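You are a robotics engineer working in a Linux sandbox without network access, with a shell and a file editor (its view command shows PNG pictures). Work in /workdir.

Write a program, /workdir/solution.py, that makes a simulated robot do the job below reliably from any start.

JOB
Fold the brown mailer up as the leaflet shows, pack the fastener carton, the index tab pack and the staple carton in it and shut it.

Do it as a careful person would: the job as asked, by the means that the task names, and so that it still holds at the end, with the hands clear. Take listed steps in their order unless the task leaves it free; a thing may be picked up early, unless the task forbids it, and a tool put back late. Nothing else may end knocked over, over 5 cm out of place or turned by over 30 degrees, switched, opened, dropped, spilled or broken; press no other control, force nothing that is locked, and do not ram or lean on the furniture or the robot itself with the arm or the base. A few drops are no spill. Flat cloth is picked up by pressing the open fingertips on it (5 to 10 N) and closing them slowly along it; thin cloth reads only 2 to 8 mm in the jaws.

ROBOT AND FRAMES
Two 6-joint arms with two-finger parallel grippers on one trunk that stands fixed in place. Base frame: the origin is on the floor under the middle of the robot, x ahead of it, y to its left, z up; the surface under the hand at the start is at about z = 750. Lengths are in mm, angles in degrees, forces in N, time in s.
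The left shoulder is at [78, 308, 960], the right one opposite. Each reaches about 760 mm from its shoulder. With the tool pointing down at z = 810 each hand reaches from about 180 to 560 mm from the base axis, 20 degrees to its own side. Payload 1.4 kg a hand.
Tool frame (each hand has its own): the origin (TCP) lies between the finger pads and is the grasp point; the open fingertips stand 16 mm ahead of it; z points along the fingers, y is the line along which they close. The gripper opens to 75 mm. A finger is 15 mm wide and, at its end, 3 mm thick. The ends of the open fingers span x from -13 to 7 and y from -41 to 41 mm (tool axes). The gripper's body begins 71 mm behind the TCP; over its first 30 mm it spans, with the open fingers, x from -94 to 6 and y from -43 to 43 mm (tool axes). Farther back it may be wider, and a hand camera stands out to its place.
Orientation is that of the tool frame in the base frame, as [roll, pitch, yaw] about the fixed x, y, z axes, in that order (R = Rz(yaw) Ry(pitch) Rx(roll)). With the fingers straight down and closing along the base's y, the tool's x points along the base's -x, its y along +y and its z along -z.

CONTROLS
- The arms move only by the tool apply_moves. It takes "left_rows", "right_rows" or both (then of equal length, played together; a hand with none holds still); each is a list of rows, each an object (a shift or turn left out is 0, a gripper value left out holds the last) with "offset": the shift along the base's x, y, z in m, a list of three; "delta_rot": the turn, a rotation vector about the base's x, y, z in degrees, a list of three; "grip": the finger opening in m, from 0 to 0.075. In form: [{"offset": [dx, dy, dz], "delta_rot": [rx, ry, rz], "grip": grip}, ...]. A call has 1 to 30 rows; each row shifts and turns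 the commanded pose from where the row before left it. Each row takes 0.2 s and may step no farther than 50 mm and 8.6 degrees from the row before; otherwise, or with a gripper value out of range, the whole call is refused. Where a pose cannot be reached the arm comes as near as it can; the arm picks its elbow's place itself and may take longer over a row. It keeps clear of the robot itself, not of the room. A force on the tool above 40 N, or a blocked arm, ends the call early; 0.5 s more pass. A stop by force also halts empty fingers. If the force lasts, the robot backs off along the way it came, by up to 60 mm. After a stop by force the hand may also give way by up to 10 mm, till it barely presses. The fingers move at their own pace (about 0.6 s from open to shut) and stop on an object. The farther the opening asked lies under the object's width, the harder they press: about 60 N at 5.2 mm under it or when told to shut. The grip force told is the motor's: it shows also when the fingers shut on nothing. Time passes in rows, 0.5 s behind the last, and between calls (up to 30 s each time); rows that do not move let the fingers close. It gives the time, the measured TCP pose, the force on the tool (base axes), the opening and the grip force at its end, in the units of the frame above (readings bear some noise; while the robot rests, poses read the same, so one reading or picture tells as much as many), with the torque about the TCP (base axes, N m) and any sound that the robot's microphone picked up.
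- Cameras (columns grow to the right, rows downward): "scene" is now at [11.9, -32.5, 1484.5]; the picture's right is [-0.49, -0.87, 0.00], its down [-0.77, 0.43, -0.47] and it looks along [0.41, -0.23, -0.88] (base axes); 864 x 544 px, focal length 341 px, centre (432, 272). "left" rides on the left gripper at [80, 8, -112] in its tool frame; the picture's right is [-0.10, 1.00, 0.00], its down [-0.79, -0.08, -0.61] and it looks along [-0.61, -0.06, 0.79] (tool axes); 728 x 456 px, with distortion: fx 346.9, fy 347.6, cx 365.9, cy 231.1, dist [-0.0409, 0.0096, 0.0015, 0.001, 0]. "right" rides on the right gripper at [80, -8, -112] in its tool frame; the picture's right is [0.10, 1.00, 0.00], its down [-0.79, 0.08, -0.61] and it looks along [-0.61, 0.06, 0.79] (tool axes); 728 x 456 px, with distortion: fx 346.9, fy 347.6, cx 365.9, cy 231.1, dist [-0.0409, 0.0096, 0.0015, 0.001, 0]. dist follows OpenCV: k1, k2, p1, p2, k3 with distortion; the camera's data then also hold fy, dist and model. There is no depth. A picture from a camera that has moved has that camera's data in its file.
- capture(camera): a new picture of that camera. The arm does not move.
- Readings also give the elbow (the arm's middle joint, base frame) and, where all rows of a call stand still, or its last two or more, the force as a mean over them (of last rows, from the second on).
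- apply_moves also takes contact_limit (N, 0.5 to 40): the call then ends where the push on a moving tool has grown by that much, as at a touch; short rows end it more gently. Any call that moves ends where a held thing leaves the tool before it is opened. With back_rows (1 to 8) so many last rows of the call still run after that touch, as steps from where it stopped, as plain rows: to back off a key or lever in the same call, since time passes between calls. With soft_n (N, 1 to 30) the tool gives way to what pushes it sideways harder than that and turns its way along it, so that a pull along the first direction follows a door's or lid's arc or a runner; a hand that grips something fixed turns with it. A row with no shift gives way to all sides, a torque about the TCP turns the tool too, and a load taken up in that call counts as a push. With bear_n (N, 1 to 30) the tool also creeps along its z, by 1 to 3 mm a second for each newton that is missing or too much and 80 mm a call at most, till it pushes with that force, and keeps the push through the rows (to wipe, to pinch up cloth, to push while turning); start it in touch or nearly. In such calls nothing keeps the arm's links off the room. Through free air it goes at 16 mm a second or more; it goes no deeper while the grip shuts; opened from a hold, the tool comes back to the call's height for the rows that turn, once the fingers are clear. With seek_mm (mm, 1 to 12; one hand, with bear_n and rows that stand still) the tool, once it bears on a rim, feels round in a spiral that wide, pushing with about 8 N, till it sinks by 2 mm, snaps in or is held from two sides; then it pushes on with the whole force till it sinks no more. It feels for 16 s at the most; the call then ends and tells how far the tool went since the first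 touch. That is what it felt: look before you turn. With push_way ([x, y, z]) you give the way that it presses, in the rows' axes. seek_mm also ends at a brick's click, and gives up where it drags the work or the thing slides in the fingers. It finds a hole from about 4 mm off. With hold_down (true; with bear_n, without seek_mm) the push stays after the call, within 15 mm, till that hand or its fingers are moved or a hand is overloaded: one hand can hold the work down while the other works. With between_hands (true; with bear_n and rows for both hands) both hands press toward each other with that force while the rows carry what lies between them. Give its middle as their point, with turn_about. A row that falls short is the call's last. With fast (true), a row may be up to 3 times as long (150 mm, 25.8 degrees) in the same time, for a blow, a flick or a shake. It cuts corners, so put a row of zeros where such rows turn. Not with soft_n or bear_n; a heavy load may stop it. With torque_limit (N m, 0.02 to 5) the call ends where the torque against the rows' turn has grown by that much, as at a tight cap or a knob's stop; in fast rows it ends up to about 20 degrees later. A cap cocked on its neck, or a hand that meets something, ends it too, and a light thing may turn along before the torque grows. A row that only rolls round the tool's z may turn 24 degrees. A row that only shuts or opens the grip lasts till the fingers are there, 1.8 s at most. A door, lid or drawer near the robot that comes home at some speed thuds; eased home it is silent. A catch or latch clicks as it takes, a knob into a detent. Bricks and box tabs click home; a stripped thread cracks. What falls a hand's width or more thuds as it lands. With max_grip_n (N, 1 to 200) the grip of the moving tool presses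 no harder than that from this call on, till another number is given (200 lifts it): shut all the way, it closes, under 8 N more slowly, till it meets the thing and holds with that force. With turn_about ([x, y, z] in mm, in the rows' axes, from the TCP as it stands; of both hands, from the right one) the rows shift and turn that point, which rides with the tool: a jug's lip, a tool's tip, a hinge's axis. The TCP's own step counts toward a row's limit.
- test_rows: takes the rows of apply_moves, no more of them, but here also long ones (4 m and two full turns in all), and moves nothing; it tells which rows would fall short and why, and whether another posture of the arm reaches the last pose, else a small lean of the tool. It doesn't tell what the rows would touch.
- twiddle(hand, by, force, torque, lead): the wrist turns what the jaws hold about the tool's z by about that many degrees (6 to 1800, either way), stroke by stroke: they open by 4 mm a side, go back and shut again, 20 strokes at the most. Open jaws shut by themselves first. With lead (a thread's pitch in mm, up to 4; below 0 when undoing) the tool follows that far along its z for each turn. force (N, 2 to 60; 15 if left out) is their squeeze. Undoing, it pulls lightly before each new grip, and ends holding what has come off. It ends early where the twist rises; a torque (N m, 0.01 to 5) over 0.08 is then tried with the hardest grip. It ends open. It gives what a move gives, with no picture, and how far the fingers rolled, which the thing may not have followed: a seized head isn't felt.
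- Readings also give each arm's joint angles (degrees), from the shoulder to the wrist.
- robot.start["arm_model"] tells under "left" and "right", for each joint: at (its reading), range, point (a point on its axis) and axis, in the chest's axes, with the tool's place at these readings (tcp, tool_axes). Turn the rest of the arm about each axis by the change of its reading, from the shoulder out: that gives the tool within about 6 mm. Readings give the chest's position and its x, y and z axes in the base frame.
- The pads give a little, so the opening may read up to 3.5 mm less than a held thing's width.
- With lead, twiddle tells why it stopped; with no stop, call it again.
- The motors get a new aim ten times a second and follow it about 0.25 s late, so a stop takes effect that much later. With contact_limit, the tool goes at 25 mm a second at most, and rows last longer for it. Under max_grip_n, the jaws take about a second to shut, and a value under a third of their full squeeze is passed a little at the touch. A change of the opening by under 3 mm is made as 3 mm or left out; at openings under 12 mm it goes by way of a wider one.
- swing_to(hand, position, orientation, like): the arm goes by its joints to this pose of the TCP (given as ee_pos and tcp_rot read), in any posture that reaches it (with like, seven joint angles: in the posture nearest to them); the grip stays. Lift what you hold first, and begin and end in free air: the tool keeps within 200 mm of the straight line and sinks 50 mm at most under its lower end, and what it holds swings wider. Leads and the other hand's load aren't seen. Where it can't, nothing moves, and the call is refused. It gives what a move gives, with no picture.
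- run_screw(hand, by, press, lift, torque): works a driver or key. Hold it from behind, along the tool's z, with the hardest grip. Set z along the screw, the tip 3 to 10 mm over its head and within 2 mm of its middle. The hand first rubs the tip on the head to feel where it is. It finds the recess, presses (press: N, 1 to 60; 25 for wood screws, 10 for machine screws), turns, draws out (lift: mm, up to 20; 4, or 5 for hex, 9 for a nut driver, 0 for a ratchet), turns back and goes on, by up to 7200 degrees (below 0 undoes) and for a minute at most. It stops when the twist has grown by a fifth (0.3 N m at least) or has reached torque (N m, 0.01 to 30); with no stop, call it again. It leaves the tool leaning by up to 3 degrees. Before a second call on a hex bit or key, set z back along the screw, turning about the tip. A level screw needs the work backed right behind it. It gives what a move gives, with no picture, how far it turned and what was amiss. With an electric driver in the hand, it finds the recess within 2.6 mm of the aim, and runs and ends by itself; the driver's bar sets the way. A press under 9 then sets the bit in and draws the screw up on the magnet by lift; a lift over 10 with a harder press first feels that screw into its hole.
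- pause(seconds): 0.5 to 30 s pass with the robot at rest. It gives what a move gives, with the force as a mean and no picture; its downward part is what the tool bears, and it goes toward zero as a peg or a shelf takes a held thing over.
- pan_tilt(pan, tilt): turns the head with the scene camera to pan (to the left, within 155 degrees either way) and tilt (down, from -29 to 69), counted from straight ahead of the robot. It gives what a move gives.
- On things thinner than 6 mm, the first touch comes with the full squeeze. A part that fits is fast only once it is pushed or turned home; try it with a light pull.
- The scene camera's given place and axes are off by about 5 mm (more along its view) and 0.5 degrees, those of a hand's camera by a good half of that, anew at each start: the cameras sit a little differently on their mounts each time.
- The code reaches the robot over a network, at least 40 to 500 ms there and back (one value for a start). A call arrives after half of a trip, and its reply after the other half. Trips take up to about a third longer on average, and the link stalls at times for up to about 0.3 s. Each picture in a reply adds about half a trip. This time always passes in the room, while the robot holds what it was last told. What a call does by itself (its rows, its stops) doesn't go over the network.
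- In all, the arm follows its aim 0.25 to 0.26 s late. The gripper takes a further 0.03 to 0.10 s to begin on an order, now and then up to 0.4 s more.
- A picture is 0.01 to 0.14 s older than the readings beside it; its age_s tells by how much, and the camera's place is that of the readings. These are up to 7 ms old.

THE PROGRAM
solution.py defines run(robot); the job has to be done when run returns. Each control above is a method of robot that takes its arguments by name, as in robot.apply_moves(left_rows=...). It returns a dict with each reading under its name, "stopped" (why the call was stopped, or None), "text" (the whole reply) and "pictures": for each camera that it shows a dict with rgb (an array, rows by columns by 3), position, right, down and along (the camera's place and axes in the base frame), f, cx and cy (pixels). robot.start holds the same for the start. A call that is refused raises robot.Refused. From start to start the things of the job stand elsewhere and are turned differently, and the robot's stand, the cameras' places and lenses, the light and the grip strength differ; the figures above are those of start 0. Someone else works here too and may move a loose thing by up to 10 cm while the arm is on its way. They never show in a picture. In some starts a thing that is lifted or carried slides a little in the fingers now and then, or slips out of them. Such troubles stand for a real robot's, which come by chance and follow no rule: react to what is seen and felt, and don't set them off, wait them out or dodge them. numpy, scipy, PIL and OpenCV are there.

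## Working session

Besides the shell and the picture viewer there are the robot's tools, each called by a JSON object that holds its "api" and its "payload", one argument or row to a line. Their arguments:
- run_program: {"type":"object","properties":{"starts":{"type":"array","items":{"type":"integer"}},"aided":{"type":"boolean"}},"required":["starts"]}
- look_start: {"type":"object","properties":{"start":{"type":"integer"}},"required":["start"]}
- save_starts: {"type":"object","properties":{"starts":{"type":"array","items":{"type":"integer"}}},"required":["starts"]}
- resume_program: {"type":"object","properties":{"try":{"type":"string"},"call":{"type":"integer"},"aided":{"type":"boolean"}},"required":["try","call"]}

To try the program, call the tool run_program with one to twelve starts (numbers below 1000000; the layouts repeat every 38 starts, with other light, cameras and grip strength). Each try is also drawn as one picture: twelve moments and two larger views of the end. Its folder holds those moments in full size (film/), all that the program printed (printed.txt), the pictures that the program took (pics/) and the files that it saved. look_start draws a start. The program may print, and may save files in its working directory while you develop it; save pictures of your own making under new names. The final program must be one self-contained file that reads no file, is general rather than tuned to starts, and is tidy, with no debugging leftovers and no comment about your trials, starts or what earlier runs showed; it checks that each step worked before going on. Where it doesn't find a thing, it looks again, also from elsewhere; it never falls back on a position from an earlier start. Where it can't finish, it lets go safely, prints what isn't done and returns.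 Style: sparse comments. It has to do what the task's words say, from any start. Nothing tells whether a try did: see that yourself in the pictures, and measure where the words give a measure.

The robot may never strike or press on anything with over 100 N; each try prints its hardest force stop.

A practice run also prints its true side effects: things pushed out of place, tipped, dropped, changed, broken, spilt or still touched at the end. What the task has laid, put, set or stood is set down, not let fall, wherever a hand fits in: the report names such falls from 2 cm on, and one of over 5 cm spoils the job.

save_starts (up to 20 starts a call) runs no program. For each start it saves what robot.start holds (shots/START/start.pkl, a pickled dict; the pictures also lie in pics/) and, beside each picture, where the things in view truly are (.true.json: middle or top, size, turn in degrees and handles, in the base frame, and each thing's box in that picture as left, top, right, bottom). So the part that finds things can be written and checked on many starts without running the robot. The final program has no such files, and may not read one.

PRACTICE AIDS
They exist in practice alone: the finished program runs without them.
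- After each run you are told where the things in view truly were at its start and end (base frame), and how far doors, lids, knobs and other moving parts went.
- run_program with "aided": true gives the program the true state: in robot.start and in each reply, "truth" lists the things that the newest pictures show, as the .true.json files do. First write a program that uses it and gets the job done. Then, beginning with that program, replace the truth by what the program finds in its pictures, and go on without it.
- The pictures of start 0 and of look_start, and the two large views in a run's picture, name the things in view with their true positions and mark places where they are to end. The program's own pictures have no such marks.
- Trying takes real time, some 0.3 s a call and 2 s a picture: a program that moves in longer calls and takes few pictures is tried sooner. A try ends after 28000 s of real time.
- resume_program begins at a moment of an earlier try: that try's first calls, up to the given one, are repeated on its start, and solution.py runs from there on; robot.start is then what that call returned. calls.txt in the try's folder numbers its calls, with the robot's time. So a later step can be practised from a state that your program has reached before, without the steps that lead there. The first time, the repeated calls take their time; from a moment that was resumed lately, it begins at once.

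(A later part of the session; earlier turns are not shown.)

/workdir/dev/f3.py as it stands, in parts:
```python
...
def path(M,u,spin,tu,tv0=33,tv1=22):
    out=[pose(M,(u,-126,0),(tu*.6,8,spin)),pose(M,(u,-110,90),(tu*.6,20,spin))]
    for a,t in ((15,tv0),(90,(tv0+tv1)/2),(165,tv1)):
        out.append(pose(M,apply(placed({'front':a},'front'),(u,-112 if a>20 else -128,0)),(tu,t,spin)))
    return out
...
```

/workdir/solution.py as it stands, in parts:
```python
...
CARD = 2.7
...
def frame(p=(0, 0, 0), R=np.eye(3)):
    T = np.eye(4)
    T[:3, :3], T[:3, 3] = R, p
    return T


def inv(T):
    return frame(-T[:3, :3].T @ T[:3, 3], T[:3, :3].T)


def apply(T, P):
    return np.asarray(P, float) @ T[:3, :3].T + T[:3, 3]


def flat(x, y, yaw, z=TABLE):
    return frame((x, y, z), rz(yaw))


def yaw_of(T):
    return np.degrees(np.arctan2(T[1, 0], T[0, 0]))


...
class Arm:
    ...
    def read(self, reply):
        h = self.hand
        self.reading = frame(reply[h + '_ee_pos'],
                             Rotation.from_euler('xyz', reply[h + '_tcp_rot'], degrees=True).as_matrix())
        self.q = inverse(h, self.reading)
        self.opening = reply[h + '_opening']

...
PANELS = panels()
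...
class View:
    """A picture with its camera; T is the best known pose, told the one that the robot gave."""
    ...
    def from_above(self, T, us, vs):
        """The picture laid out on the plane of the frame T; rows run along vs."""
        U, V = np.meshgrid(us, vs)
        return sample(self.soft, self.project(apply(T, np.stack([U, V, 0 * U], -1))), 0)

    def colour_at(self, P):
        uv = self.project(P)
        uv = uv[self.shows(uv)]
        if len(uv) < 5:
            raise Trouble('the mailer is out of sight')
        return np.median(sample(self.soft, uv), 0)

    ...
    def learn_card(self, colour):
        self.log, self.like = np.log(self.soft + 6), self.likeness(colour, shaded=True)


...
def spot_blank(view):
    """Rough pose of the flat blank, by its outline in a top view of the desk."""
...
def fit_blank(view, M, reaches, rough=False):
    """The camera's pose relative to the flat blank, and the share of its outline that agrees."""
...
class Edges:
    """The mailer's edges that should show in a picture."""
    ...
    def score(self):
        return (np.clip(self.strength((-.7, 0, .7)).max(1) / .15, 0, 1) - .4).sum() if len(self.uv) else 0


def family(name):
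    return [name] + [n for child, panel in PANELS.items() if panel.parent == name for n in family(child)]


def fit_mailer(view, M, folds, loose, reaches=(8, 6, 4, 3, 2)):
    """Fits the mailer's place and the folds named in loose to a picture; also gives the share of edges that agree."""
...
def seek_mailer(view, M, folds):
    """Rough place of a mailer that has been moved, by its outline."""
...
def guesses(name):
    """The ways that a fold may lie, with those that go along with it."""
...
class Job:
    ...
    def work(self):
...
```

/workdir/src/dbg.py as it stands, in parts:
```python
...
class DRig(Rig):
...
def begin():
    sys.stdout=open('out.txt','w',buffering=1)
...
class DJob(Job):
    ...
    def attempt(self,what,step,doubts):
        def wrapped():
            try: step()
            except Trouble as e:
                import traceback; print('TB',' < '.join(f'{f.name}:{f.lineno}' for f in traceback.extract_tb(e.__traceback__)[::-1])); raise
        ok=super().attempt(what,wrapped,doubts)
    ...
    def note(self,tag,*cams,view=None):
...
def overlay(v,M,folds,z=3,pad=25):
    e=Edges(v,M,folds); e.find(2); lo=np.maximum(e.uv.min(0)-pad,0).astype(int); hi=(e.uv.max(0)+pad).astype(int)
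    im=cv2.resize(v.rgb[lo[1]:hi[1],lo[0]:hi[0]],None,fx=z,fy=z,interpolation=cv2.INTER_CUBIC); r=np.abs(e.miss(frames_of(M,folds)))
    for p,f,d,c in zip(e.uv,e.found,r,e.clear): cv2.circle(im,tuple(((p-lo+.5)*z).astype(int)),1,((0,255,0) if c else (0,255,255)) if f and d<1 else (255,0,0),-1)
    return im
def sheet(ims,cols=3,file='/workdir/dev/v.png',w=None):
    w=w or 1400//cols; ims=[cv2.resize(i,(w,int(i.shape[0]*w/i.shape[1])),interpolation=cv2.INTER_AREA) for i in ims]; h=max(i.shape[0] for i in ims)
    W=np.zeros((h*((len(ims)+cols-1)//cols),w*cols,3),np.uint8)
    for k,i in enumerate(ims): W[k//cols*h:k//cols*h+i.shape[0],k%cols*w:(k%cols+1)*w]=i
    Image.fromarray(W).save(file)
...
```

View /workdir/dev/v214.png

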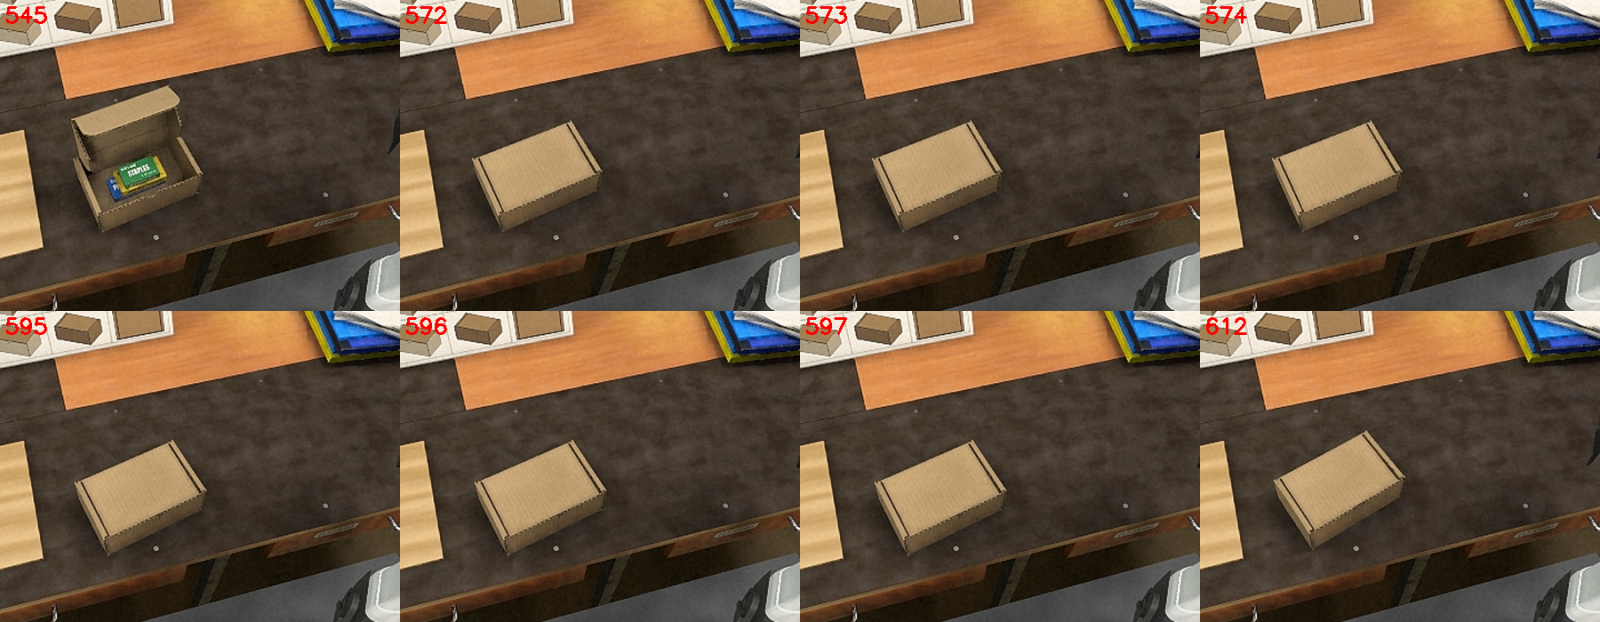

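```bash
cd /workdir && cat > dev/t_lid.py <<'E'
import sys,json,glob; sys.path.insert(0,'/workdir/src')
from dbg import *
def load(run,k):
    d=json.load(open(f'/workdir/runs/{run}/pics/{int(k):03d}_scene.json')); d['rgb']=np.array(Image.open(f'/workdir/runs/{run}/pics/{int(k):03d}_scene.png').convert('RGB')); return View('scene',d)
if __name__=='__main__':
  print(open('/workdir/runs/084_start214/pics/572_scene.json').read()[:600])
E
python3 dev/t_lid.py; grep -n "^class Job" -A60 solution.py | head -120; grep -n "def look" -A22 solution.py; grep -n "def learn_card" -A14 solution.py; grep -n "def work" -A22 solution.py
```

```text
{"position": [20.1, -17.6, 1486.4], "right": [-0.2575, -0.9663, 0.0], "down": [-0.8373, 0.2231, -0.4992], "along": [0.4824, -0.1285, -0.8665], "f": 409.1, "cx": 432.0, "cy": 272.0, "age_s": 0.045}
995:class Job:
996-    """M is the mailer's frame as last measured, folds its creases' angles, held the panel that each hand holds."""
997-
998-    def __init__(self, rig):
999-        self.rig = rig
1000-        self.M = np.eye(4)
1001-        self.folds = dict.fromkeys(PANELS, 0.)
1002-        self.held = {}
1003-        self.places = []
1004-        self.card = None
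1005-        self.home = None
1006-        self.level = CARD
1007-        self.picked_at = None
1008-
1009-    def to(self, hand, p, pose, grip=None, push=(0, 0, 0), speed=120):
1010-        """A stop for the hand's working point, all in the mailer's frame."""
1011-        R = stance(*pose) if np.ndim(pose) == 1 else pose
1012-        T = self.M @ frame(vec(*p) - R @ self.rig.arms[hand].point, R)
1013-        return To(T, grip, self.M[:3, :3] @ vec(*push), speed)
1014-
1015-    def where(self, hand):
1016-        arm = self.rig.arms[hand]
1017-        return apply(inv(self.M) @ arm.pose, arm.point)
1018-
1019-    def park(self, *hands):
1020-        away = {h: (PARK[h], None) for h in hands if not near(self.rig.arms[h].goal, PARK[h], 3, 2)}
1021-        if away:
1022-            self.rig.swing(away)
1023-
1024-    def turn_head(self, pan):
1025-        self.rig.take(self.rig.call('pan_tilt', pan=pan, tilt=60))
1026-
1027-    # ------------------------------------------------------------ finding and placing the blank
1028-
1029-    def find_blank(self):
1030-        for pan in (-15, -35, 5):
1031-            self.turn_head(pan)
1032-            view = self.rig.look('scene')
1033-            seen, agreed = fit_blank(view, spot_blank(view), (8, 5, 3, 2))
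1034-            if agreed > .7:
1035-                X = view.T @ inv(seen)
1036-                return flat(X[0, 3], X[1, 3], yaw_of(X)), view, seen
1037-        raise Trouble('the flat mailer is nowhere to be seen')
1038-
1039-    def sight(self, hand, M, turn):
1040-        """Looks at the blank from four poses of a hand and fits the arms to what it sees."""
1041-        rig, count = self.rig, 0
1042-        for back, up, lean, roll in ((40, 115, 10, turn), (10, 60, 24, 55), (10, 60, 10, -55), (30, 50, 34, -turn)):
1043-            def pose(p):
1044-                return leaning(hand, p, lean_for(hand, p, lean, roll), roll, TIP)
1045-
1046-            p = M[:3, 3] + rz(heading(hand, M[:3, 3])) @ vec(-back, 0, up)
1047-            p[0] = max(p[0], 330)
1048-            while not at_ease(hand, pose(p)) and reach_of(hand, p) > 400:
1049-                p = p + rz(heading(hand, p)) @ vec(-8, 0, 2)
1050-            rig.swing({hand: (pose(p), 75)})
1051-            shot = rig.look(hand)
1052-            T, agreed = fit_blank(shot, M, (24, 20, 16, 12, 8, 5, 3, 3), rough=True)
1053-            if agreed > .6:
1054-                rig.sightings.append((hand, shot.q, T, len(self.places) - 1))
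1055-                rig.tips += [(shot, tip, uv) for tip, uv in find_fingertips(shot, rig.arms[hand].opening)]
904:    def look(self, name):
905-        view = View(name, self.call('capture', camera=name)['pictures'][name])
906-        if name == 'scene':
907-            view.T = view.told @ self.scene_error
908-            return view
909-        arm = self.arms[name]
910-        view.q = inverse(name, view.told @ inv(camera_mount(name))) - arm.PLAY * arm.way
911-        view.T = forward(name, view.q + arm.offset) @ arm.mount
912-        view.hide(hand_solids(arm.opening), 12, arm.mount)
913-        return view
914-
915-    def calibrate(self, guesses):
916-        """Fits the joints' offsets, the cameras' seats and each place of the blank to all sightings."""
917-        def unpack(x):
918-            offsets, seats = {}, {}
919-            for h, k in zip(HANDS, (0, 12)):
920-                mount = camera_mount(h)
921-                offsets[h] = x[k:k + 6]
922-                seats[h] = frame(mount[:3, 3] + x[k + 6:k + 9], from_rotvec(x[k + 9:k + 12]) @ mount[:3, :3])
923-            blanks = [flat(M[0, 3] + d[0], M[1, 3] + d[1], yaw_of(M) + d[2])
924-                      for M, d in zip(guesses, x[24:].reshape(-1, 3))]
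925-            return blanks, offsets, seats
926-
--
1702:        def look():
1703-            return find_carton(rig.look('left'), name, TABLE + BOARD, C[:2, 3], 150)
1704-
1705-        for turn in range(7):
1706-            T = self.grasp(name, C)
1707-            roll = inverse('left', T)[5]
1708-            T = frame(T[:3, 3], rz(np.clip(roll, -85, 85) - roll) @ T[:3, :3])
1709-            rig.swing({'left': (self.aloft('left', T @ frame((18, 0, -100)), 90), 75)})
1710-            before, C = C, look()
1711-            if C is None:
1712-                self.park('left')
1713-                C = self.find_goods(name)
1714-                continue
1715-            if gap(before, C)[0] > 25:
1716-                continue
1717-            T = self.grasp(name, C)
1718-            above = To(shifted(T, (0, 0, 26)), width + 18)
1719-            rig.move('left', above)
1720-            rig.settle('left')
1721-            seen = look()
1722-            if turn > 2 if seen is None else (np.abs(apply(inv(C), seen[:3, 3])[:2]) < (12, 7)).all():
1723-                rig.move('left', To(T, speed=40), To(shifted(T, (0, 0, -BOARD - 2)), speed=18))
1724-                sunk = apply(T, TIP)[2] - apply(arm.pose, TIP)[2]
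407:    def learn_card(self, colour):
408-        self.log, self.like = np.log(self.soft + 6), self.likeness(colour, shaded=True)
409-
410-
411-# ---------------------------------------------------------------- the flat blank
412-
413-NOTCH = arc((0, -126.2), 10, 90, 0) + [(89, -126.2)]
414-SLOTS = [[(84.5, v), (84.5, v + 22), (88.3, v + 22), (88.3, v), (84.5, v)] for v in (19.5, -41.5)]
415-RIM = [NOTCH, [(u, -v) for u, v in EAR[:0:-1]], [(145, -59), (162, -59)],
416-       [(164, -54.5), (234.5, -52.5), (234.5, -43)], [(234.5, -18), (234.5, 18)],
417-       [(234.5, 43), (234.5, 52.5), (164, 54.5)], [(162, 59), (145, 59)], EAR[1:], WING[1:], [(78, 242)] + FLAP[1:] + [(0, 299.9)]]
418-
419-
420-def edge_points(chains, step=4):
421-    """Points along the right half's cut edges and their mirror images, with outward normals."""
1080:    def workplace(self):
1081-        """Where the blank is folded: clear of the goods board and short of the leaflet."""
1082-        xs, ys = np.arange(600, 900, 3.), np.arange(-380, -80, 3.)
1083-        top = self.rig.look('scene').from_above(flat(0, 0, 0), xs, ys)
1084-        white = ((top[..., 2] > 1.15 * self.card[2]) & (top[..., 2] > .78 * top[..., 0])).mean(0) > .08
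1085-        foot = xs[white.argmax()] if white.any() else xs[-1]
1086-        return flat(np.clip(foot - 312, 368, 388), -232, FLAT_YAW)
1087-
1088-    def drag(self, goal):
1089-        """Slides the flat blank with one fingertip of each hand."""
1090-        rig = self.rig
1091-        n = int(max(np.divide(gap(self.M, goal), (25, 6)).max(), 1)) + 1
1092-        way = [blend(self.M, goal, t) for t in np.linspace(0, 1, n + 1)]
1093-        spots = [(s * u, v, CARD) for s in (1, -1) for u, v in
1094-                 ((70, -95), (70, -30), (70, 30), (70, 90), (60, 160), (50, 265), (115, -85), (115, 85), (110, 188),
1095-                  (130, -35), (130, 35), (205, -30), (205, 30))]
1096-        tracks = np.array([apply(T, spots) for T in way])
1097-        nearest = np.array([T[0, 3] - 60 for T in way])[:, None]
1098-        ease = {h: np.minimum(np.minimum(620 - reach_of(h, tracks.T).T, reach_of(h, tracks.T).T - 230),
1099-                              2 * (tracks[..., 0] - np.maximum(nearest, 250)) + 40).min(0) for h in HANDS}
1100-        apart = tracks[:, :, None] - tracks[:, None]
1101-        score = np.minimum(np.minimum(ease['left'][:, None], ease['right'][None]),
1102-                           np.minimum(np.linalg.norm(apart[0], axis=-1) - 230, apart[..., 1].min(0) - 110))
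--
1966:    def work(self):
1967-        steps = self.steps()
1968-        for k, step in enumerate(steps):
1969-            if not self.attempt(*step):
1970-                print('Not done: ' + ', '.join(what for what, *_ in steps[k:]) + '.')
1971-                return
1972-        print('The mailer is folded, packed and shut.')
1973-
1974-
1975-def run(robot):
1976-    Job(Rig(robot)).work()
```

```bash
cd /workdir && cat > dev/t_lid.py <<'E'
import sys,json,glob; sys.path.insert(0,'/workdir/src')
from dbg import *
def load(run,k):
    d=json.load(open(f'/workdir/runs/{run}/pics/{int(k):03d}_scene.json')); d['rgb']=np.array(Image.open(f'/workdir/runs/{run}/pics/{int(k):03d}_scene.png').convert('RGB')); return View('scene',d)
def scenes(run): return sorted(int(os.path.basename(f)[:3]) for f in glob.glob(f'/workdir/runs/{run}/pics/*_scene.png'))
def prep(run):
    for k in scenes(run)[1:3]:
        v=load(run,k); seen,ag=fit_blank(v,spot_blank(v),(8,5,3,2))
        if ag>.7: break
    X=v.T@inv(seen); M=flat(X[0,3],X[1,3],yaw_of(X)); err=inv(v.told)@M@seen
    card=v.colour_at(apply(M,[(u,w,CARD) for u in range(-70,71,20) for w in range(-100,230,30)]))
    return err,card
SHUT={**dict.fromkeys(PANELS,90.),'base':0,'lid':90,'flap':90,'left wing':70,'right wing':70}
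if __name__=='__main__':
  ims=[]
  for run,k in (('084_start214',572),('084_start220',577),('084_start213',None),('084_start218',None)):
    err,card=prep(run); k=k or scenes(run)[-1]
    v=load(run,k); v.T=v.told@err; v.learn_card(card)
    M=seek_mailer(v,flat(400,-110,-82),SHUT); M,f,share=fit_mailer(v,M,SHUT,())
    ways=guesses('lid'); part=family('lid')
    sc=np.array([Edges(v,M,{**f,**w},part).score() for w in ways])
    print(run,k,M[:2,3],yaw_of(M),share); print({w['lid']:round(s) for w,s in zip(ways,sc)})
    g={**f,**ways[np.argmax(sc)]}; ims+=[overlay(v,M,f,4),overlay(v,M,g,4)]
    M2,g,share=fit_mailer(v,M,g,('lid','flap'),(3,2,2)); print(g['lid'],g['flap'],share)
  sheet(ims,4)
E
grep -n "self.card" solution.py | head; python3 dev/t_lid.py
```

```text
1004:        self.card = None
1075:                self.card = again.colour_at(apply(again.T @ inv(still), BLANK_FACE))
1084:        white = ((top[..., 2] > 1.15 * self.card[2]) & (top[..., 2] > .78 * top[..., 0])).mean(0) > .08
1141:        view.learn_card(self.card)
084_start214 572 [ 401.2 -100.8] -80.12007370252381 0.4854111405835544
{-9: -47, -6: -48, -3: -46, 0: -45, 3: -43, 6: -40, 9: -15, 12: -26, 15: -33, 18: -38, 21: -31, 24: -24, 27: -11, 30: 30, 33: 31, 36: 30, 39: 29, 42: 30, 45: 37, 48: 54, 51: 40, 54: 48, 57: 54, 60: 48, 63: 72, 66: 46, 69: 40, 72: 28, 75: 29, 78: 27, 81: 46, 84: 31, 87: 46, 90: 68, 93: 47, 96: 50, 99: 47}
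64.26938474756756 70.30204490792401 0.46685082872928174
084_start220 577 [ 405.4 -110.9] -82.25435721963798 0.38235294117647056
{-9: -58, -6: -53, -3: -51, 0: -44, 3: -35, 6: -26, 9: -16, 12: -11, 15: -32, 18: -36, 21: -29, 24: -25, 27: -15, 30: 10, 33: 28, 36: 22, 39: 18, 42: 20, 45: 25, 48: 41, 51: 21, 54: 30, 57: 37, 60: 35, 63: 59, 66: 40, 69: 32, 72: 24, 75: 23, 78: 21, 81: 43, 84: 29, 87: 43, 90: 63, 93: 54, 96: 54, 99: 49}
94.00790136377177 90.0 0.5934065934065934
084_start213 559 [ 408.8 -102.6] -81.14493255435109 0.5211267605633803
{-9: -44, -6: -49, -3: -46, 0: -45, 3: -43, 6: -39, 9: -17, 12: -9, 15: -32, 18: -37, 21: -31, 24: -25, 27: -16, 30: 24, 33: 30, 36: 31, 39: 30, 42: 34, 45: 41, 48: 60, 51: 45, 54: 48, 57: 53, 60: 50, 63: 76, 66: 56, 69: 45, 72: 34, 75: 31, 78: 32, 81: 48, 84: 47, 87: 58, 90: 68, 93: 40, 96: 45, 99: 46}
63.28623622249987 65.72180347546079 0.4519774011299435
084_start218 574 [ 396.1 -107.4] -82.32824238423545 0.3978201634877384
{-9: -56, -6: -53, -3: -43, 0: -31, 3: -28, 6: -27, 9: -13, 12: -18, 15: -34, 18: -40, 21: -32, 24: -28, 27: -18, 30: 23, 33: 28, 36: 23, 39: 20, 42: 25, 45: 29, 48: 47, 51: 28, 54: 38, 57: 42, 60: 40, 63: 69, 66: 43, 69: 36, 72: 27, 75: 23, 78: 22, 81: 43, 84: 30, 87: 50, 90: 70, 93: 53, 96: 52, 99: 52}
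94.48039326268598 90.0 0.608955223880597
```

View /workdir/dev/v.png

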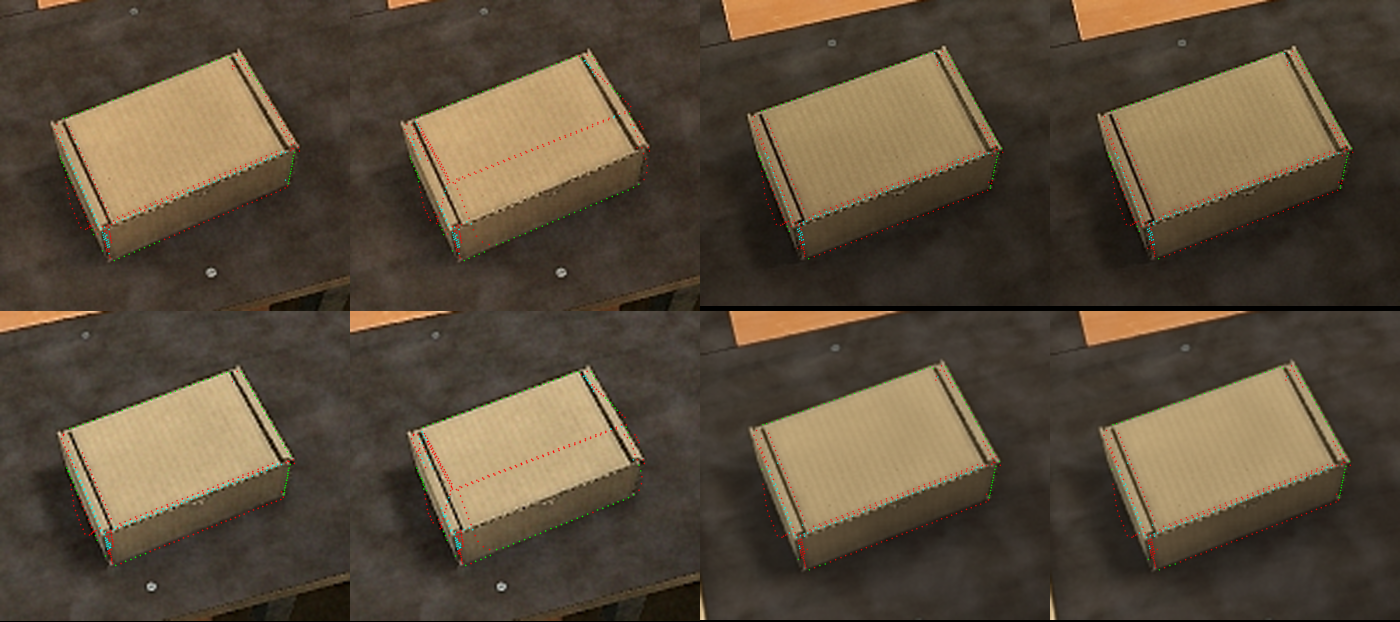

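```bash
cd /workdir && cat > dev/t_lid2.py <<'E'
import sys; sys.path.insert(0,'/workdir/dev')
from t_lid import *
from multiprocessing import Pool
def even(v,M):
    top=np.log(v.from_above(M@frame((0,0,68)),np.arange(-60,61,3.),np.arange(-46,47,2.)).mean(-1)+6)
    rows=np.median(top,1); return np.ptp(rows)
def one(run):
  try:
    err,card=prep(run); ks=scenes(run); out=[]
    v=load(run,ks[-1]); v.T=v.told@err; v.learn_card(card)
    M=seek_mailer(v,flat(400,-110,-82),SHUT); M,f,share=fit_mailer(v,M,SHUT,())
    out.append(even(v,M))
    v=load(run,ks[-2]); v.T=v.told@err; out.append(even(v,M))
    return run,np.round(out,3).tolist(),round(share,2)
  except Exception as e: return run,repr(e)
runs=sorted(os.path.basename(r) for r in glob.glob('/workdir/runs/0[78]*_start2[012]?'))
for r in Pool(4).map(one,runs): print(*r)
E
python3 dev/t_lid2.py; cat > dev/x_ear.py <<'E'
import sys; sys.path.insert(0,'/workdir/src')
from dbg import *
import traceback
class F(DJob):
    errors=True; forces=True
    def steps(self): return super().steps()[:3-self.first]
    def pin(self,*a):
        super().pin(*a); self.note('pinned','scene')
    def lift_back_ear(self,s,pose):
        mv=self.rig.move
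        def move(*a,**k):
            r=mv(*a,**k); self.note('lift'); return r
        self.rig.move=move; print('M',self.M[:2,3],yaw_of(self.M),{k:round(v,1) for k,v in self.folds.items() if v})
        try: super().lift_back_ear(s,pose)
        finally: del self.rig.move
        self.note('lifted','scene')
def run(robot):
    begin(); job=F(DRig(robot))
    try: job.work()
    except Exception as e:
        print('TB',' < '.join(f'{f.name}:{f.lineno}' for f in traceback.extract_tb(e.__traceback__)[::-1]),repr(e)); job.note('FAILED','scene')
E
cp dev/x_ear.py solution.py
```

```text
074_start200 [0.07999999821186066, 1.1119999885559082] 0.48
074_start201 [0.057999998331069946, 1.0779999494552612] 0.41
074_start202 [0.09000000357627869, 0.656000018119812] 0.53
074_start203 [0.041999999433755875, 1.187999963760376] 0.41
074_start204 [0.08699999749660492, 0.7360000014305115] 0.45
074_start205 [0.20900000631809235, 0.20600000023841858] 0.22
074_start206 [0.04600000008940697, 0.8759999871253967] 0.41
074_start207 [0.05299999937415123, 0.8199999928474426] 0.49
074_start208 [0.05900000035762787, 1.065000057220459] 0.4
074_start209 [0.0430000014603138, 1.187000036239624] 0.43
074_start210 [0.052000001072883606, 0.6510000228881836] 0.43
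074_start211 [0.054999999701976776, 0.9800000190734863] 0.44
075_start204 [0.07999999821186066, 0.8429999947547913] 0.44
075_start205 [0.05299999937415123, 0.6790000200271606] 0.49
075_start207 [0.052000001072883606, 0.6850000023841858] 0.49
075_start208 [0.05999999865889549, 0.7839999794960022] 0.38
076_start204 [0.0729999989271164, 0.10199999809265137] 0.16
076_start208 [0.041999999433755875, 0.03400000184774399] 0.23
081_start204 [0.2549999952316284, 1.9290000200271606] 0.25
081_start208 [0.20999999344348907, 0.33500000834465027] 0.24
082_start204 [0.2770000100135803, 1.4570000171661377] 0.2
082_start208 [0.23399999737739563, 2.193000078201294] 0.2
084_start212 [0.08500000089406967, 0.9580000042915344] 0.38
084_start213 [0.03799999877810478, 0.9210000038146973] 0.52
084_start214 [0.04100000113248825, 0.30000001192092896] 0.48
084_start215 [0.04899999871850014, 0.9210000038146973] 0.37
084_start216 [0.052000001072883606, 1.1729999780654907] 0.37
084_start217 [0.050999999046325684, 0.7639999985694885] 0.51
084_start218 [0.04899999871850014, 1.0410000085830688] 0.4
084_start219 [0.04899999871850014, 0.9810000061988831] 0.35
084_start220 [0.10100000351667404, 0.8270000219345093] 0.41
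084_start221 [0.05000000074505806, 1.0800000429153442] 0.49
084_start222 [0.3009999990463257, 0.2750000059604645] 0.25
084_start223 [0.0560000017285347, 1.0479999780654907] 0.42
```

{"api": "run_program", "payload": {
  "starts": [222],
  "aided": true
}}

```text
start 222: the program ran to its end; ended at 259 s after 120 calls; force stops 0; side effects: mailer is still touched; picture: runs/085_start222/film.png
truly, at the start (base frame, mm): brown mailer middle [364.0, -225.0, 751.0], turned -77.0 degrees; fastener carton middle [340.0, 140.0, 766.0], turned -93.0 degrees; brown mailer inside top [368.0, -224.0, 753.0], turned -77.0 degrees; index tab pack middle [425.0, 140.0, 766.0], turned -90.0 degrees; staple carton middle [510.0, 140.0, 766.0], turned -87.0 degrees; goods board middle [425.0, 140.0, 754.0], turned -90.0 degrees; brown mailer left inner wall middle [320.0, -26.0, 751.0], turned to 0.0 degrees (shut 90.0, open 0.0); brown mailer left wall top middle [328.0, -63.0, 751.0], turned to 0.0 degrees (shut 90.0, open 0.0); brown mailer left front ear middle [251.0, -131.0, 751.0], turned to -0.0 degrees (shut 90.0, open 0.0); brown mailer front wall middle [275.0, -244.0, 751.0], turned to 0.0 degrees (shut 90.0, open 0.0); brown mailer left outer wall middle [337.0, -100.0, 751.0], turned to -0.0 degrees (shut 90.0, open 0.0); brown mailer left back ear middle [428.0, -92.0, 751.0], turned to 0.0 degrees (shut 90.0, open 0.0); brown mailer back wall middle [454.0, -205.0, 751.0], turned to -0.0 degrees (shut 90.0, open 0.0); brown mailer right front ear middle [301.0, -357.0, 751.0], turned to -0.0 degrees (shut 90.0, open 0.0); stationery drawer middle [364.0, 150.0, 637.0], slid to 0.0 (shut 0.0, open 270.0); brown mailer right outer wall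 middle [392.0, -349.0, 751.0], turned to -0.0 degrees (shut 90.0, open 0.0)
truly, at the end (base frame, mm): brown mailer middle [395.0, -224.0, 751.0], turned -52.0 degrees; fastener carton middle [340.0, 140.0, 766.0], turned -93.0 degrees; brown mailer inside top [399.0, -222.0, 753.0], turned -52.0 degrees; index tab pack middle [425.0, 140.0, 766.0], turned -90.0 degrees; staple carton middle [510.0, 140.0, 766.0], turned -87.0 degrees; brown mailer right outer wall middle [474.0, -325.0, 752.0], turned to 0.0 degrees (shut 90.0, open 0.0); brown mailer back wall middle [468.0, -168.0, 758.0], turned to 10.5 degrees (shut 90.0, open 0.0); brown mailer right back ear middle [538.0, -260.0, 758.0], turned to 0.0 degrees (shut 90.0, open 0.0); brown mailer front wall middle [351.0, -259.0, 786.0], turned to 90.9 degrees (shut 90.0, open 0.0); brown mailer right front ear middle [411.0, -355.0, 785.0], turned to -26.5 degrees (shut 90.0, open 0.0); brown mailer right wall top middle [498.0, -355.0, 752.0], turned to -0.1 degrees (shut 90.0, open 0.0); brown mailer left back ear middle [409.0, -102.0, 783.0], turned to 94.9 degrees (shut 90.0, open 0.0); brown mailer right inner wall middle [521.0, -384.0, 752.0], turned to 0.1 degrees (shut 90.0, open 0.0); brown mailer lid middle [537.0, -113.0, 774.0], turned to -0.1 degrees (shut 90.0, open 0.0); brown mailer right lid wing middle [604.0, -198.0, 774.0], turned to 0.0 degrees (shut 90.0, open 0.0); brown mailer left outer wall middle [317.0, -123.0, 752.0], turned to 0.0 degrees (shut 90.0, open 0.0)
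truly, parts that move: brown mailer left inner wall turns from 90 (shut) to 0 (open) degrees: 0 at the start, 0 to 0 on the way, -0 at the end; brown mailer left wall top turns from 90 (shut) to 0 (open) degrees: 0 at the start, 0 to 0 on the way, -0 at the end; brown mailer left front ear turns from 90 (shut) to 0 (open) degrees: -0 at the start, -54.8 to -0 on the way, -29.3 at the end; brown mailer front wall turns from 90 (shut) to 0 (open) degrees: 0 at the start, 0 to 154 on the way, 90.9 at the end; brown mailer left outer wall turns from 90 (shut) to 0 (open) degrees: -0 at the start, -0 to 3.5 on the way, 0 at the end; brown mailer left back ear turns from 90 (shut) to 0 (open) degrees: 0 at the start, 0 to 159.4 on the way, 94.9 at the end; brown mailer back wall turns from 90 (shut) to 0 (open) degrees: -0 at the start, -0 to 36.6 on the way, 10.5 at the end; brown mailer right front ear turns from 90 (shut) to 0 (open) degrees: -0 at the start, -49.6 to -0 on the way, -26.5 at the end
```

```bash
cd /workdir && cp old/solution_084.py solution.py; cut -c1-260 runs/085_start222/out.txt | grep -vE "back ear [0-9]|front [0-9]" | tail -50
```

```text
#23 51s survey 4 4 0.60 [ 356.2 -232.1] -79.5: M=364,-225,751 -77 t0  
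#24 51s leaflet 753.0: M=364,-225,751 -77 t0  
#40 81s dragged [ 385.7 -231.9] -54.5: M=394,-223,752 -53 t0  
#62 130s survey 4 4 0.69 [ 386.2 -232.1] -54.4: M=394,-223,752 -53 t0  
== checkpoint s1 at call 62
#64 139s pinned left: M=394,-223,752 -53 t0   L[-29.3  81.3  -7.7]o0 F[-2.9 -0.6 21.4] e[ -9.3  -3.7 -10.4] p[  0.   0. -19.]
#65 139s pinned: M=394,-223,752 -53 t0   L[-29.3  81.3  -7.7]o0 F[-2.9 -0.6 21.4] e[ -9.3  -3.7 -10.4] p[  0.   0. -19.]
   !! 68 FORCE left 25 [-3.6  2.  24.7] peel:444 crease_front_wall:475
#72 150s loaded 1.5: M=394,-223,752 -53 t0   L[-28.9  75.6  -7.2]o0 F[-5.2  2.4 23.2] e[-8.9 -9.4 -9.9] p[  0.   -4.5 -19. ] R[  51.7 -124.7    0.5]o64 F[-1.3 -9.4  4.7] e[-0.3  1.5  0.5] p[ 0.   7.5 -5. ]
#75 159s peeled True: M=404,-217,786 -52 t37 F=8.0 B=36.6 lo=3.5 ro=3.0  L[-28.3  76.1  -7.5]o0 F[-5.7  3.6 22.8] e[ -8.3  -8.9 -10.2] p[  0.   -4.5 -19. ] R[ 54.2 -80.4 117.3]o64 F[ -1.5 -10.1   2.2] e[ 2.2  3.7 -1.1] p[ 0.   6.6 -3.7]
#80 173s pinned: M=395,-224,752 -52 t1 F=13.5 B=10.6  L[-43.3  33.3  -9.1]o0 F[-1.5 -0.  24.1] e[ -8.3  -1.7 -11.8] p[  0.   0. -22.] R[  52.7 -114.7    4.2]o40 F[-1.4 -2.5  1.4] e[0.7 1.3 0.2] p[0. 0. 0.]
#82 187s flat front: M=395,-224,751 -52 t0 F=154.0 B=10.6 lfe=-54.8 rfe=-49.6  L[-42.3  32.9  -8.7]o0 F[-2.6  0.7 24.1] e[ -7.3  -2.1 -11.4] p[  0.   0. -22.] R[ 52.8 -12.6  24.8]o40 F[-1.4 -9.  14.4] e[ 0.8 -6.2 -0.8] p[ -0.    5.4 -12.1]
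   !! 83 FORCE left 25 [-1.1  1.6 25.3] crease:411 crease_front_wall:483
   !! 84 FORCE left 25 [-1.1  2.6 25.3] rise:245 crease:414
#88 202s located [ 388.6 -233.3] -53.8 base=10.3 back=10.2 left front ear=-29.4 right front ear=-26.0 front=90.4 0.91: M=397,-224,763 -52 t11 B=11.2 lfe=-29.3 rfe=-26.5 
== checkpoint s2 at call 88
#90 209s pinned right: M=395,-224,751 -52 t0 B=11.5 rfe=-26.5  R[45.  23.9 -0.3]o0 F[ 2.7 -0.4 19.8] e[-0.  -1.1 -3. ] p[  0.   0. -16.]
#91 209s pinned: M=395,-224,751 -52 t0 B=11.5 rfe=-26.5  R[45.  23.9 -0.3]o0 F[ 2.7 -0.4 19.8] e[-0.  -1.1 -3. ] p[  0.   0. -16.]
#92 209s located [ 387.5 -233.2] -53.9 back=11.5 front=89.3 0.85: M=395,-224,751 -52 t0 B=11.5 rfe=-26.5  R[45.  23.9 -0.3]o0 F[ 2.7 -0.4 19.8] e[-0.  -1.1 -3. ] p[  0.   0. -16.]
M [ 387.5 -233.2] -53.86876226607365 {'front': np.float64(89.3), 'back': np.float64(11.5), 'right front ear': np.float64(-26.0), 'left front ear': np.float64(-29.4)}
#94 216s lift: M=395,-224,751 -52 t0 B=11.5 rfe=-26.5  L[-159.2   99.1    9.4]o0 F[-0.5  0.1  1.2] e[-3.2 -2.9 -2.6] p[0. 0. 0.] R[45.6 24.8 -0.3]o0 F[ 1.9 -0.3 20.2] e[-0.1 -1.  -3. ] p[  0.   0. -16.]
#98 220s lift: M=395,-224,751 -52 t0 B=11.5 rfe=-26.5  L[-160.8  102.6   -3.7]o0 F[-5.2 -0.5  4.5] e[-6.8  0.6 -4.7] p[ 0.  0. -2.] R[45.6 24.8 -0.3]o0 F[ 3.2 -0.2 18.7] e[-0.1 -1.  -3. ] p[  0.   0. -16.]
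#99 222s lift: M=395,-224,751 -52 t0 B=11.5 rfe=-26.5  L[-142.6  101.4   -2.7]o0 F[-4.1  0.8  1.9] e[-5.6 -0.6 -3.7] p[ 2.  -0.  -1.5] R[45.6 24.8 -0.3]o0 F[ 1.8 -1.2 20.4] e[-0.1 -1.  -3. ] p[  0.   0. -16.]
#99 222s wedged 2: M=395,-224,751 -52 t0 B=11.5 rfe=-26.5  L[-142.6  101.4   -2.7]o0 F[-4.1  0.8  1.9] e[-5.6 -0.6 -3.7] p[ 2.  -0.  -1.5] R[45.6 24.8 -0.3]o0 F[ 1.8 -1.2 20.4] e[-0.1 -1.  -3. ] p[  0.   0. -16.]
#100 224s lift: M=395,-224,751 -52 t0 B=13.4 rfe=-26.5 lbe=66.8  L[-112.2   94.4   52.5]o0 F[-5.   0.3 -0.2] e[4.1 1.3 2.6] p[ 2.1 -0.1 -0.6] R[45.6 24.8 -0.3]o0 F[ 2.6 -0.  20.3] e[-0.1 -1.  -3. ] p[  0.   0. -16.]
#101 229s lifted: M=395,-224,751 -52 t0 B=13.4 rfe=-26.5 lbe=67.3  L[-111.8   94.2   52.3]o0 F[-3.6 -0.2  1.2] e[4.5 1.2 2.5] p[ 2.1 -0.1 -0.6] R[45.6 24.8 -0.3]o0 F[ 2.2 -1.4 19.1] e[-0.1 -1.  -3. ] p[  0.   0. -16.]
#102 230s lift: M=395,-224,751 -52 t0 B=13.4 rfe=-26.5 lbe=36.2  L[-130.4  103.6   73.3]o0 F[ 3.7  1.3 -1.1] e[4.6 1.6 3.3] p[0. 0. 0.] R[45.6 24.8 -0.3]o0 F[ 2.  -1.1 20.3] e[-0.1 -1.  -3. ] p[  0.   0. -16.]
#103 230s lifted: M=395,-224,751 -52 t0 B=13.4 rfe=-26.5 lbe=36.2  L[-130.4  103.6   73.3]o0 F[ 3.7  1.3 -1.1] e[4.6 1.6 3.3] p[0. 0. 0.] R[45.6 24.8 -0.3]o0 F[ 2.  -1.1 20.3] e[-0.1 -1.  -3. ] p[  0.   0. -16.]
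#105 233s beside: M=395,-224,751 -52 t0 B=13.4 rfe=-26.5 lbe=36.2  L[-152.    92.7    7.2]o0 F[-3.8 -0.1  1.4] e[-2.   0.7  0.2] p[0. 0. 0.] R[45.6 24.8 -0.3]o0 F[ 2.1 -0.7 19.8] e[-0.1 -1.  -3. ] p[  0.   0. -16.]
#106 234s ear 10 -1.1 -10.5: M=395,-224,751 -52 t0 B=13.3 rfe=-26.5 lbe=51.5  L[-114.7   91.5   19.1]o0 F[-4.6  0.   1.2] e[7.5 0.5 9.6] p[ 0.3 -0.3  1.4] R[45.6 24.8 -0.3]o0 F[ 0.2 -0.7 19.9] e[-0.1 -1.  -3. ] p[  0.   0. -16.]
#107 235s ear 24 -0.9 -1.7: M=395,-224,751 -52 t0 B=13.3 rfe=-26.5 lbe=47.2  L[-118.5   91.5   18.3]o0 F[-1.5  0.3 -2.9] e[2.5 2.  1.2] p[ 0.3 -0.1  0.6] R[45.6 24.8 -0.3]o0 F[ 2.4 -2.  20.7] e[-0.1 -1.  -3. ] p[  0.   0. -16.]
#108 236s ear 38 -0.9 -3.2: M=395,-224,751 -52 t0 B=13.3 rfe=-26.5 lbe=54.2  L[-114.9   90.2   26.3]o0 F[ 0.   0.4 -1.7] e[3.  2.2 2.1] p[ 0.4 -0.1  0.5] R[45.6 24.8 -0.3]o0 F[ 1.3 -1.1 20.1] e[-0.1 -1.  -3. ] p[  0.   0. -16.]
#109 236s ear 52 -1.0 -4.8: M=395,-224,751 -52 t0 B=13.7 rfe=-26.5 lbe=63.2  L[-109.9   88.5   34.4]o0 F[-3.9 -0.6 -0.7] e[3.2 1.7 4.1] p[ 0.5 -0.1  0.4] R[45.6 24.8 -0.3]o0 F[ 1.1 -1.4 20. ] e[-0.2 -1.  -3. ] p[  0.   0. -16.]
#110 237s ear 66 -0.9 -1.3: M=395,-224,751 -52 t0 B=13.9 rfe=-26.5 lbe=68.7  L[-106.4   88.    36.8]o0 F[-5.8  0.2  0.1] e[0.8 2.1 1.7] p[ 0.6 -0.1  0.3] R[45.6 24.8 -0.3]o0 F[ 1.4 -1.4 19.3] e[-0.1 -1.  -3. ] p[  0.   0. -16.]
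#111 238s ear 80 -0.7 1.6: M=395,-224,751 -52 t0 B=13.8 rfe=-26.5 lbe=76.2  L[-101.5   87.6   38.6]o0 F[-5.1 -0.2  0.6] e[-1.5  2.5  0.2] p[ 0.7 -0.   0.1] R[45.6 24.8 -0.3]o0 F[ 1.7 -0.2 19.9] e[-0.1 -1.  -3. ] p[  0.   0. -16.]
#112 239s ear 93 -0.5 1.9: M=395,-224,751 -52 t0 B=13.2 rfe=-26.5  L[-94.3  87.7  38.7]o0 F[-5.6 -1.   0.4] e[-2.   2.9 -1.2] p[ 0.8  0.  -0. ] R[45.6 24.8 -0.3]o0 F[ 0.6 -0.8 19.6] e[-0.1 -1.  -3. ] p[  0.   0. -16.]
#113 240s ear 107 -0.5 0.3: M=395,-224,751 -52 t0 B=13.2 rfe=-26.5 lbe=104.7  L[-85.4  88.   38.3]o0 F[-4.4  0.2  0.7] e[-0.9  3.1 -1.2] p[ 1.   0.1 -0.3] R[45.6 24.8 -0.3]o0 F[ 0.2 -0.7 19.3] e[-0.1 -1.  -3. ] p[  0.   0. -16.]
#114 240s ear 121 -0.3 0.9: M=395,-224,751 -52 t0 B=12.1 rfe=-26.5 lbe=116.4  L[-78.4  88.2  37.3]o0 F[-5.9 -0.5  0.6] e[-2.4  3.1 -1.6] p[ 0.8  0.1 -0.5] R[45.6 24.8 -0.3]o0 F[ 0.7 -2.5 19.3] e[-0.1 -1.  -3. ] p[  0.   0. -16.]
#116 250s flat left back ear: M=395,-224,751 -52 t0 B=10.8 rfe=-26.5 lbe=159.4  L[-58.   91.   18.9]o0 F[-6.5 -0.9  0.6] e[-5.2  2.9 -4.9] p[ 0.4  0.3 -1.4] R[45.5 24.9 -0.4]o0 F[ 2.5 -2.3 19.9] e[-0.1 -0.9 -3.1] p[  0.   0. -16.]
#120 259s located [ 387.5 -232.9] -53.9 back=10.5 front=89.2 left back ear=92.4 0.83: M=395,-224,751 -52 t0 B=10.5 rfe=-26.5 lbe=94.9  R[45.7 24.7 -0.5]o0 F[ 2.4 -1.9 20.1] e[-0.1 -1.  -3.2] p[  0.   0. -16.]
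== checkpoint s3 at call 120
The mailer is folded, packed and shut.
```

```bash
cd /workdir && ls runs/084_start222/pics | grep png | sed -n '1,60p' | tr '\n' ' '; ls runs/084_start222/film; python3 - <<'E'
import sys; sys.path.insert(0,'/workdir/src')
from dbg import *
import glob
fs=sorted(glob.glob('/workdir/runs/084_start222/film/*'))
ims=[]
for f in fs:
    im=np.array(Image.open(f).convert('RGB')); print(f,im.shape)
for k in (5,6,10):
    im=np.array(Image.open(fs[k]).convert('RGB')); h,w=im.shape[:2]; ims.append(cv2.resize(im[int(.25*h):int(.75*h),int(.25*w):int(.65*w)],None,fx=2,fy=2,interpolation=cv2.INTER_CUBIC))
sheet(ims,3,w=520)
E
grep -n "def move" -B2 -A75 solution.py | sed -n 1,150p
```

```text
000_left.png 000_right.png 000_scene.png 004_scene.png 007_left.png 009_left.png 012_left.png 014_left.png 018_right.png 021_right.png 024_right.png 026_right.png 030_scene.png 031_scene.png 052_scene.png 054_scene.png 057_left.png 059_left.png 062_left.png 064_left.png 068_right.png 071_right.png 073_right.png 076_right.png 079_scene.png 094_scene.png 111_scene.png 114_scene.png 160_scene.png 166_scene.png 169_scene.png 210_scene.png 216_scene.png 219_scene.png 259_scene.png 265_scene.png 268_scene.png 309_scene.png 00_0s.png
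01_37s.png
02_63s.png
03_82s.png
04_124s.png
05_168s.png
06_221s.png
07_288s.png
08_365s.png
09_423s.png
10_465s.png
11_512s.png
/workdir/runs/084_start222/film/00_0s.png (400, 640, 3)
/workdir/runs/084_start222/film/01_37s.png (400, 640, 3)
/workdir/runs/084_start222/film/02_63s.png (400, 640, 3)
/workdir/runs/084_start222/film/03_82s.png (400, 640, 3)
/workdir/runs/084_start222/film/04_124s.png (400, 640, 3)
/workdir/runs/084_start222/film/05_168s.png (400, 640, 3)
/workdir/runs/084_start222/film/06_221s.png (400, 640, 3)
/workdir/runs/084_start222/film/07_288s.png (400, 640, 3)
/workdir/runs/084_start222/film/08_365s.png (400, 640, 3)
/workdir/runs/084_start222/film/09_423s.png (400, 640, 3)
/workdir/runs/084_start222/film/10_465s.png (400, 640, 3)
/workdir/runs/084_start222/film/11_512s.png (400, 640, 3)
850-            arm.read(reply)
851-
852:    def move(self, hand, *stops):
853-        self.both({hand: stops})
854-
855-    def both(self, stops):
856-        self.play({h: route(self.here(h), s, self.arms[h].point) for h, s in stops.items()})
857-
858-    def swing(self, goals):
859-        """Takes hands through free air by their joints; goals holds a (pose, grip) for each."""
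860-        paths = {}
861-        for h, (T, grip) in goals.items():
862-            arm = self.arms[h]
863-            q = arm.joints_for(T)
864-            n = int(np.ceil(max(np.abs(q - arm.aim).max() / 5, gap(arm.goal, T)[0] / 32, 1))) + 2
865-            ease = np.linspace(0, 1, n + 1)[1:]
866-            ease = .5 * ease + .25 * (1 - np.cos(np.pi * ease))
867-            paths[h] = [To(forward(h, arm.aim + (q - arm.aim) * t + arm.offset), arm.grip if grip is None else grip)
868-                        for t in ease]
869-            paths[h].append(paths[h][-1])
870-            arm.trim = np.zeros(6)
871-        self.play(paths)
872-        for h in goals:
873-            self.arms[h].learn()
874-
875-    def settle(self, *hands, within=1.2, tries=3):
876-        """Nudges joints that have stuck short of their aim or slid past it."""
877-        for _ in range(tries):
878-            plans = {}
879-            for h in hands:
880-                arm = self.arms[h]
881-                if gap(arm.pose, arm.goal)[0] < within:
882-                    continue
883-                miss = np.clip(arm.miss, -.7, .7)
884-                way = np.where(np.abs(miss) > .12, np.sign(miss), arm.way)
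885-                arm.trim = np.clip(arm.trim + np.where(way == arm.way, .8, .4) * miss, -1.3, 1.3)
886-                plans[h] = [(arm.aim, way, arm.grip, arm.push)] * 2
887-            if not plans:
888-                return
889-            self.send(plans)
890-
891-    def follow(self, hand, stop, way, added, within=np.inf):
892-        """Goes to a stop with some push added along a way, and gives the push that its lag calls for next."""
893-        arm = self.arms[hand]
894-        for _ in range(4):
895-            self.move(hand, To(stop.T, stop.grip, stop.push + added * way, stop.speed))
896-            lever = levers(hand, arm.q, arm.point)
897-            stiffness = way @ np.linalg.solve(lever.T @ (lever / STIFFNESS[:, None]) / 1000 + np.eye(3), way)
898-            short = arm.short @ way
899-            added = np.clip(added + .45 * stiffness * short, -2.5, 2.5)
900-            if short < within:
901-                break
902-        return added
903-
904-    def look(self, name):
905-        view = View(name, self.call('capture', camera=name)['pictures'][name])
906-        if name == 'scene':
907-            view.T = view.told @ self.scene_error
908-            return view
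909-        arm = self.arms[name]
910-        view.q = inverse(name, view.told @ inv(camera_mount(name))) - arm.PLAY * arm.way
911-        view.T = forward(name, view.q + arm.offset) @ arm.mount
912-        view.hide(hand_solids(arm.opening), 12, arm.mount)
913-        return view
914-
915-    def calibrate(self, guesses):
916-        """Fits the joints' offsets, the cameras' seats and each place of the blank to all sightings."""
917-        def unpack(x):
918-            offsets, seats = {}, {}
919-            for h, k in zip(HANDS, (0, 12)):
920-                mount = camera_mount(h)
921-                offsets[h] = x[k:k + 6]
922-                seats[h] = frame(mount[:3, 3] + x[k + 6:k + 9], from_rotvec(x[k + 9:k + 12]) @ mount[:3, :3])
923-            blanks = [flat(M[0, 3] + d[0], M[1, 3] + d[1], yaw_of(M) + d[2])
924-                      for M, d in zip(guesses, x[24:].reshape(-1, 3))]
925-            return blanks, offsets, seats
926-
927-        spread = np.r_[np.tile([1.2, 1, 1, 3, 2.5, 2.5, 3, 3, 3, .4, .4, .4], 2), np.tile([7, 7, .6], len(guesses))]
```

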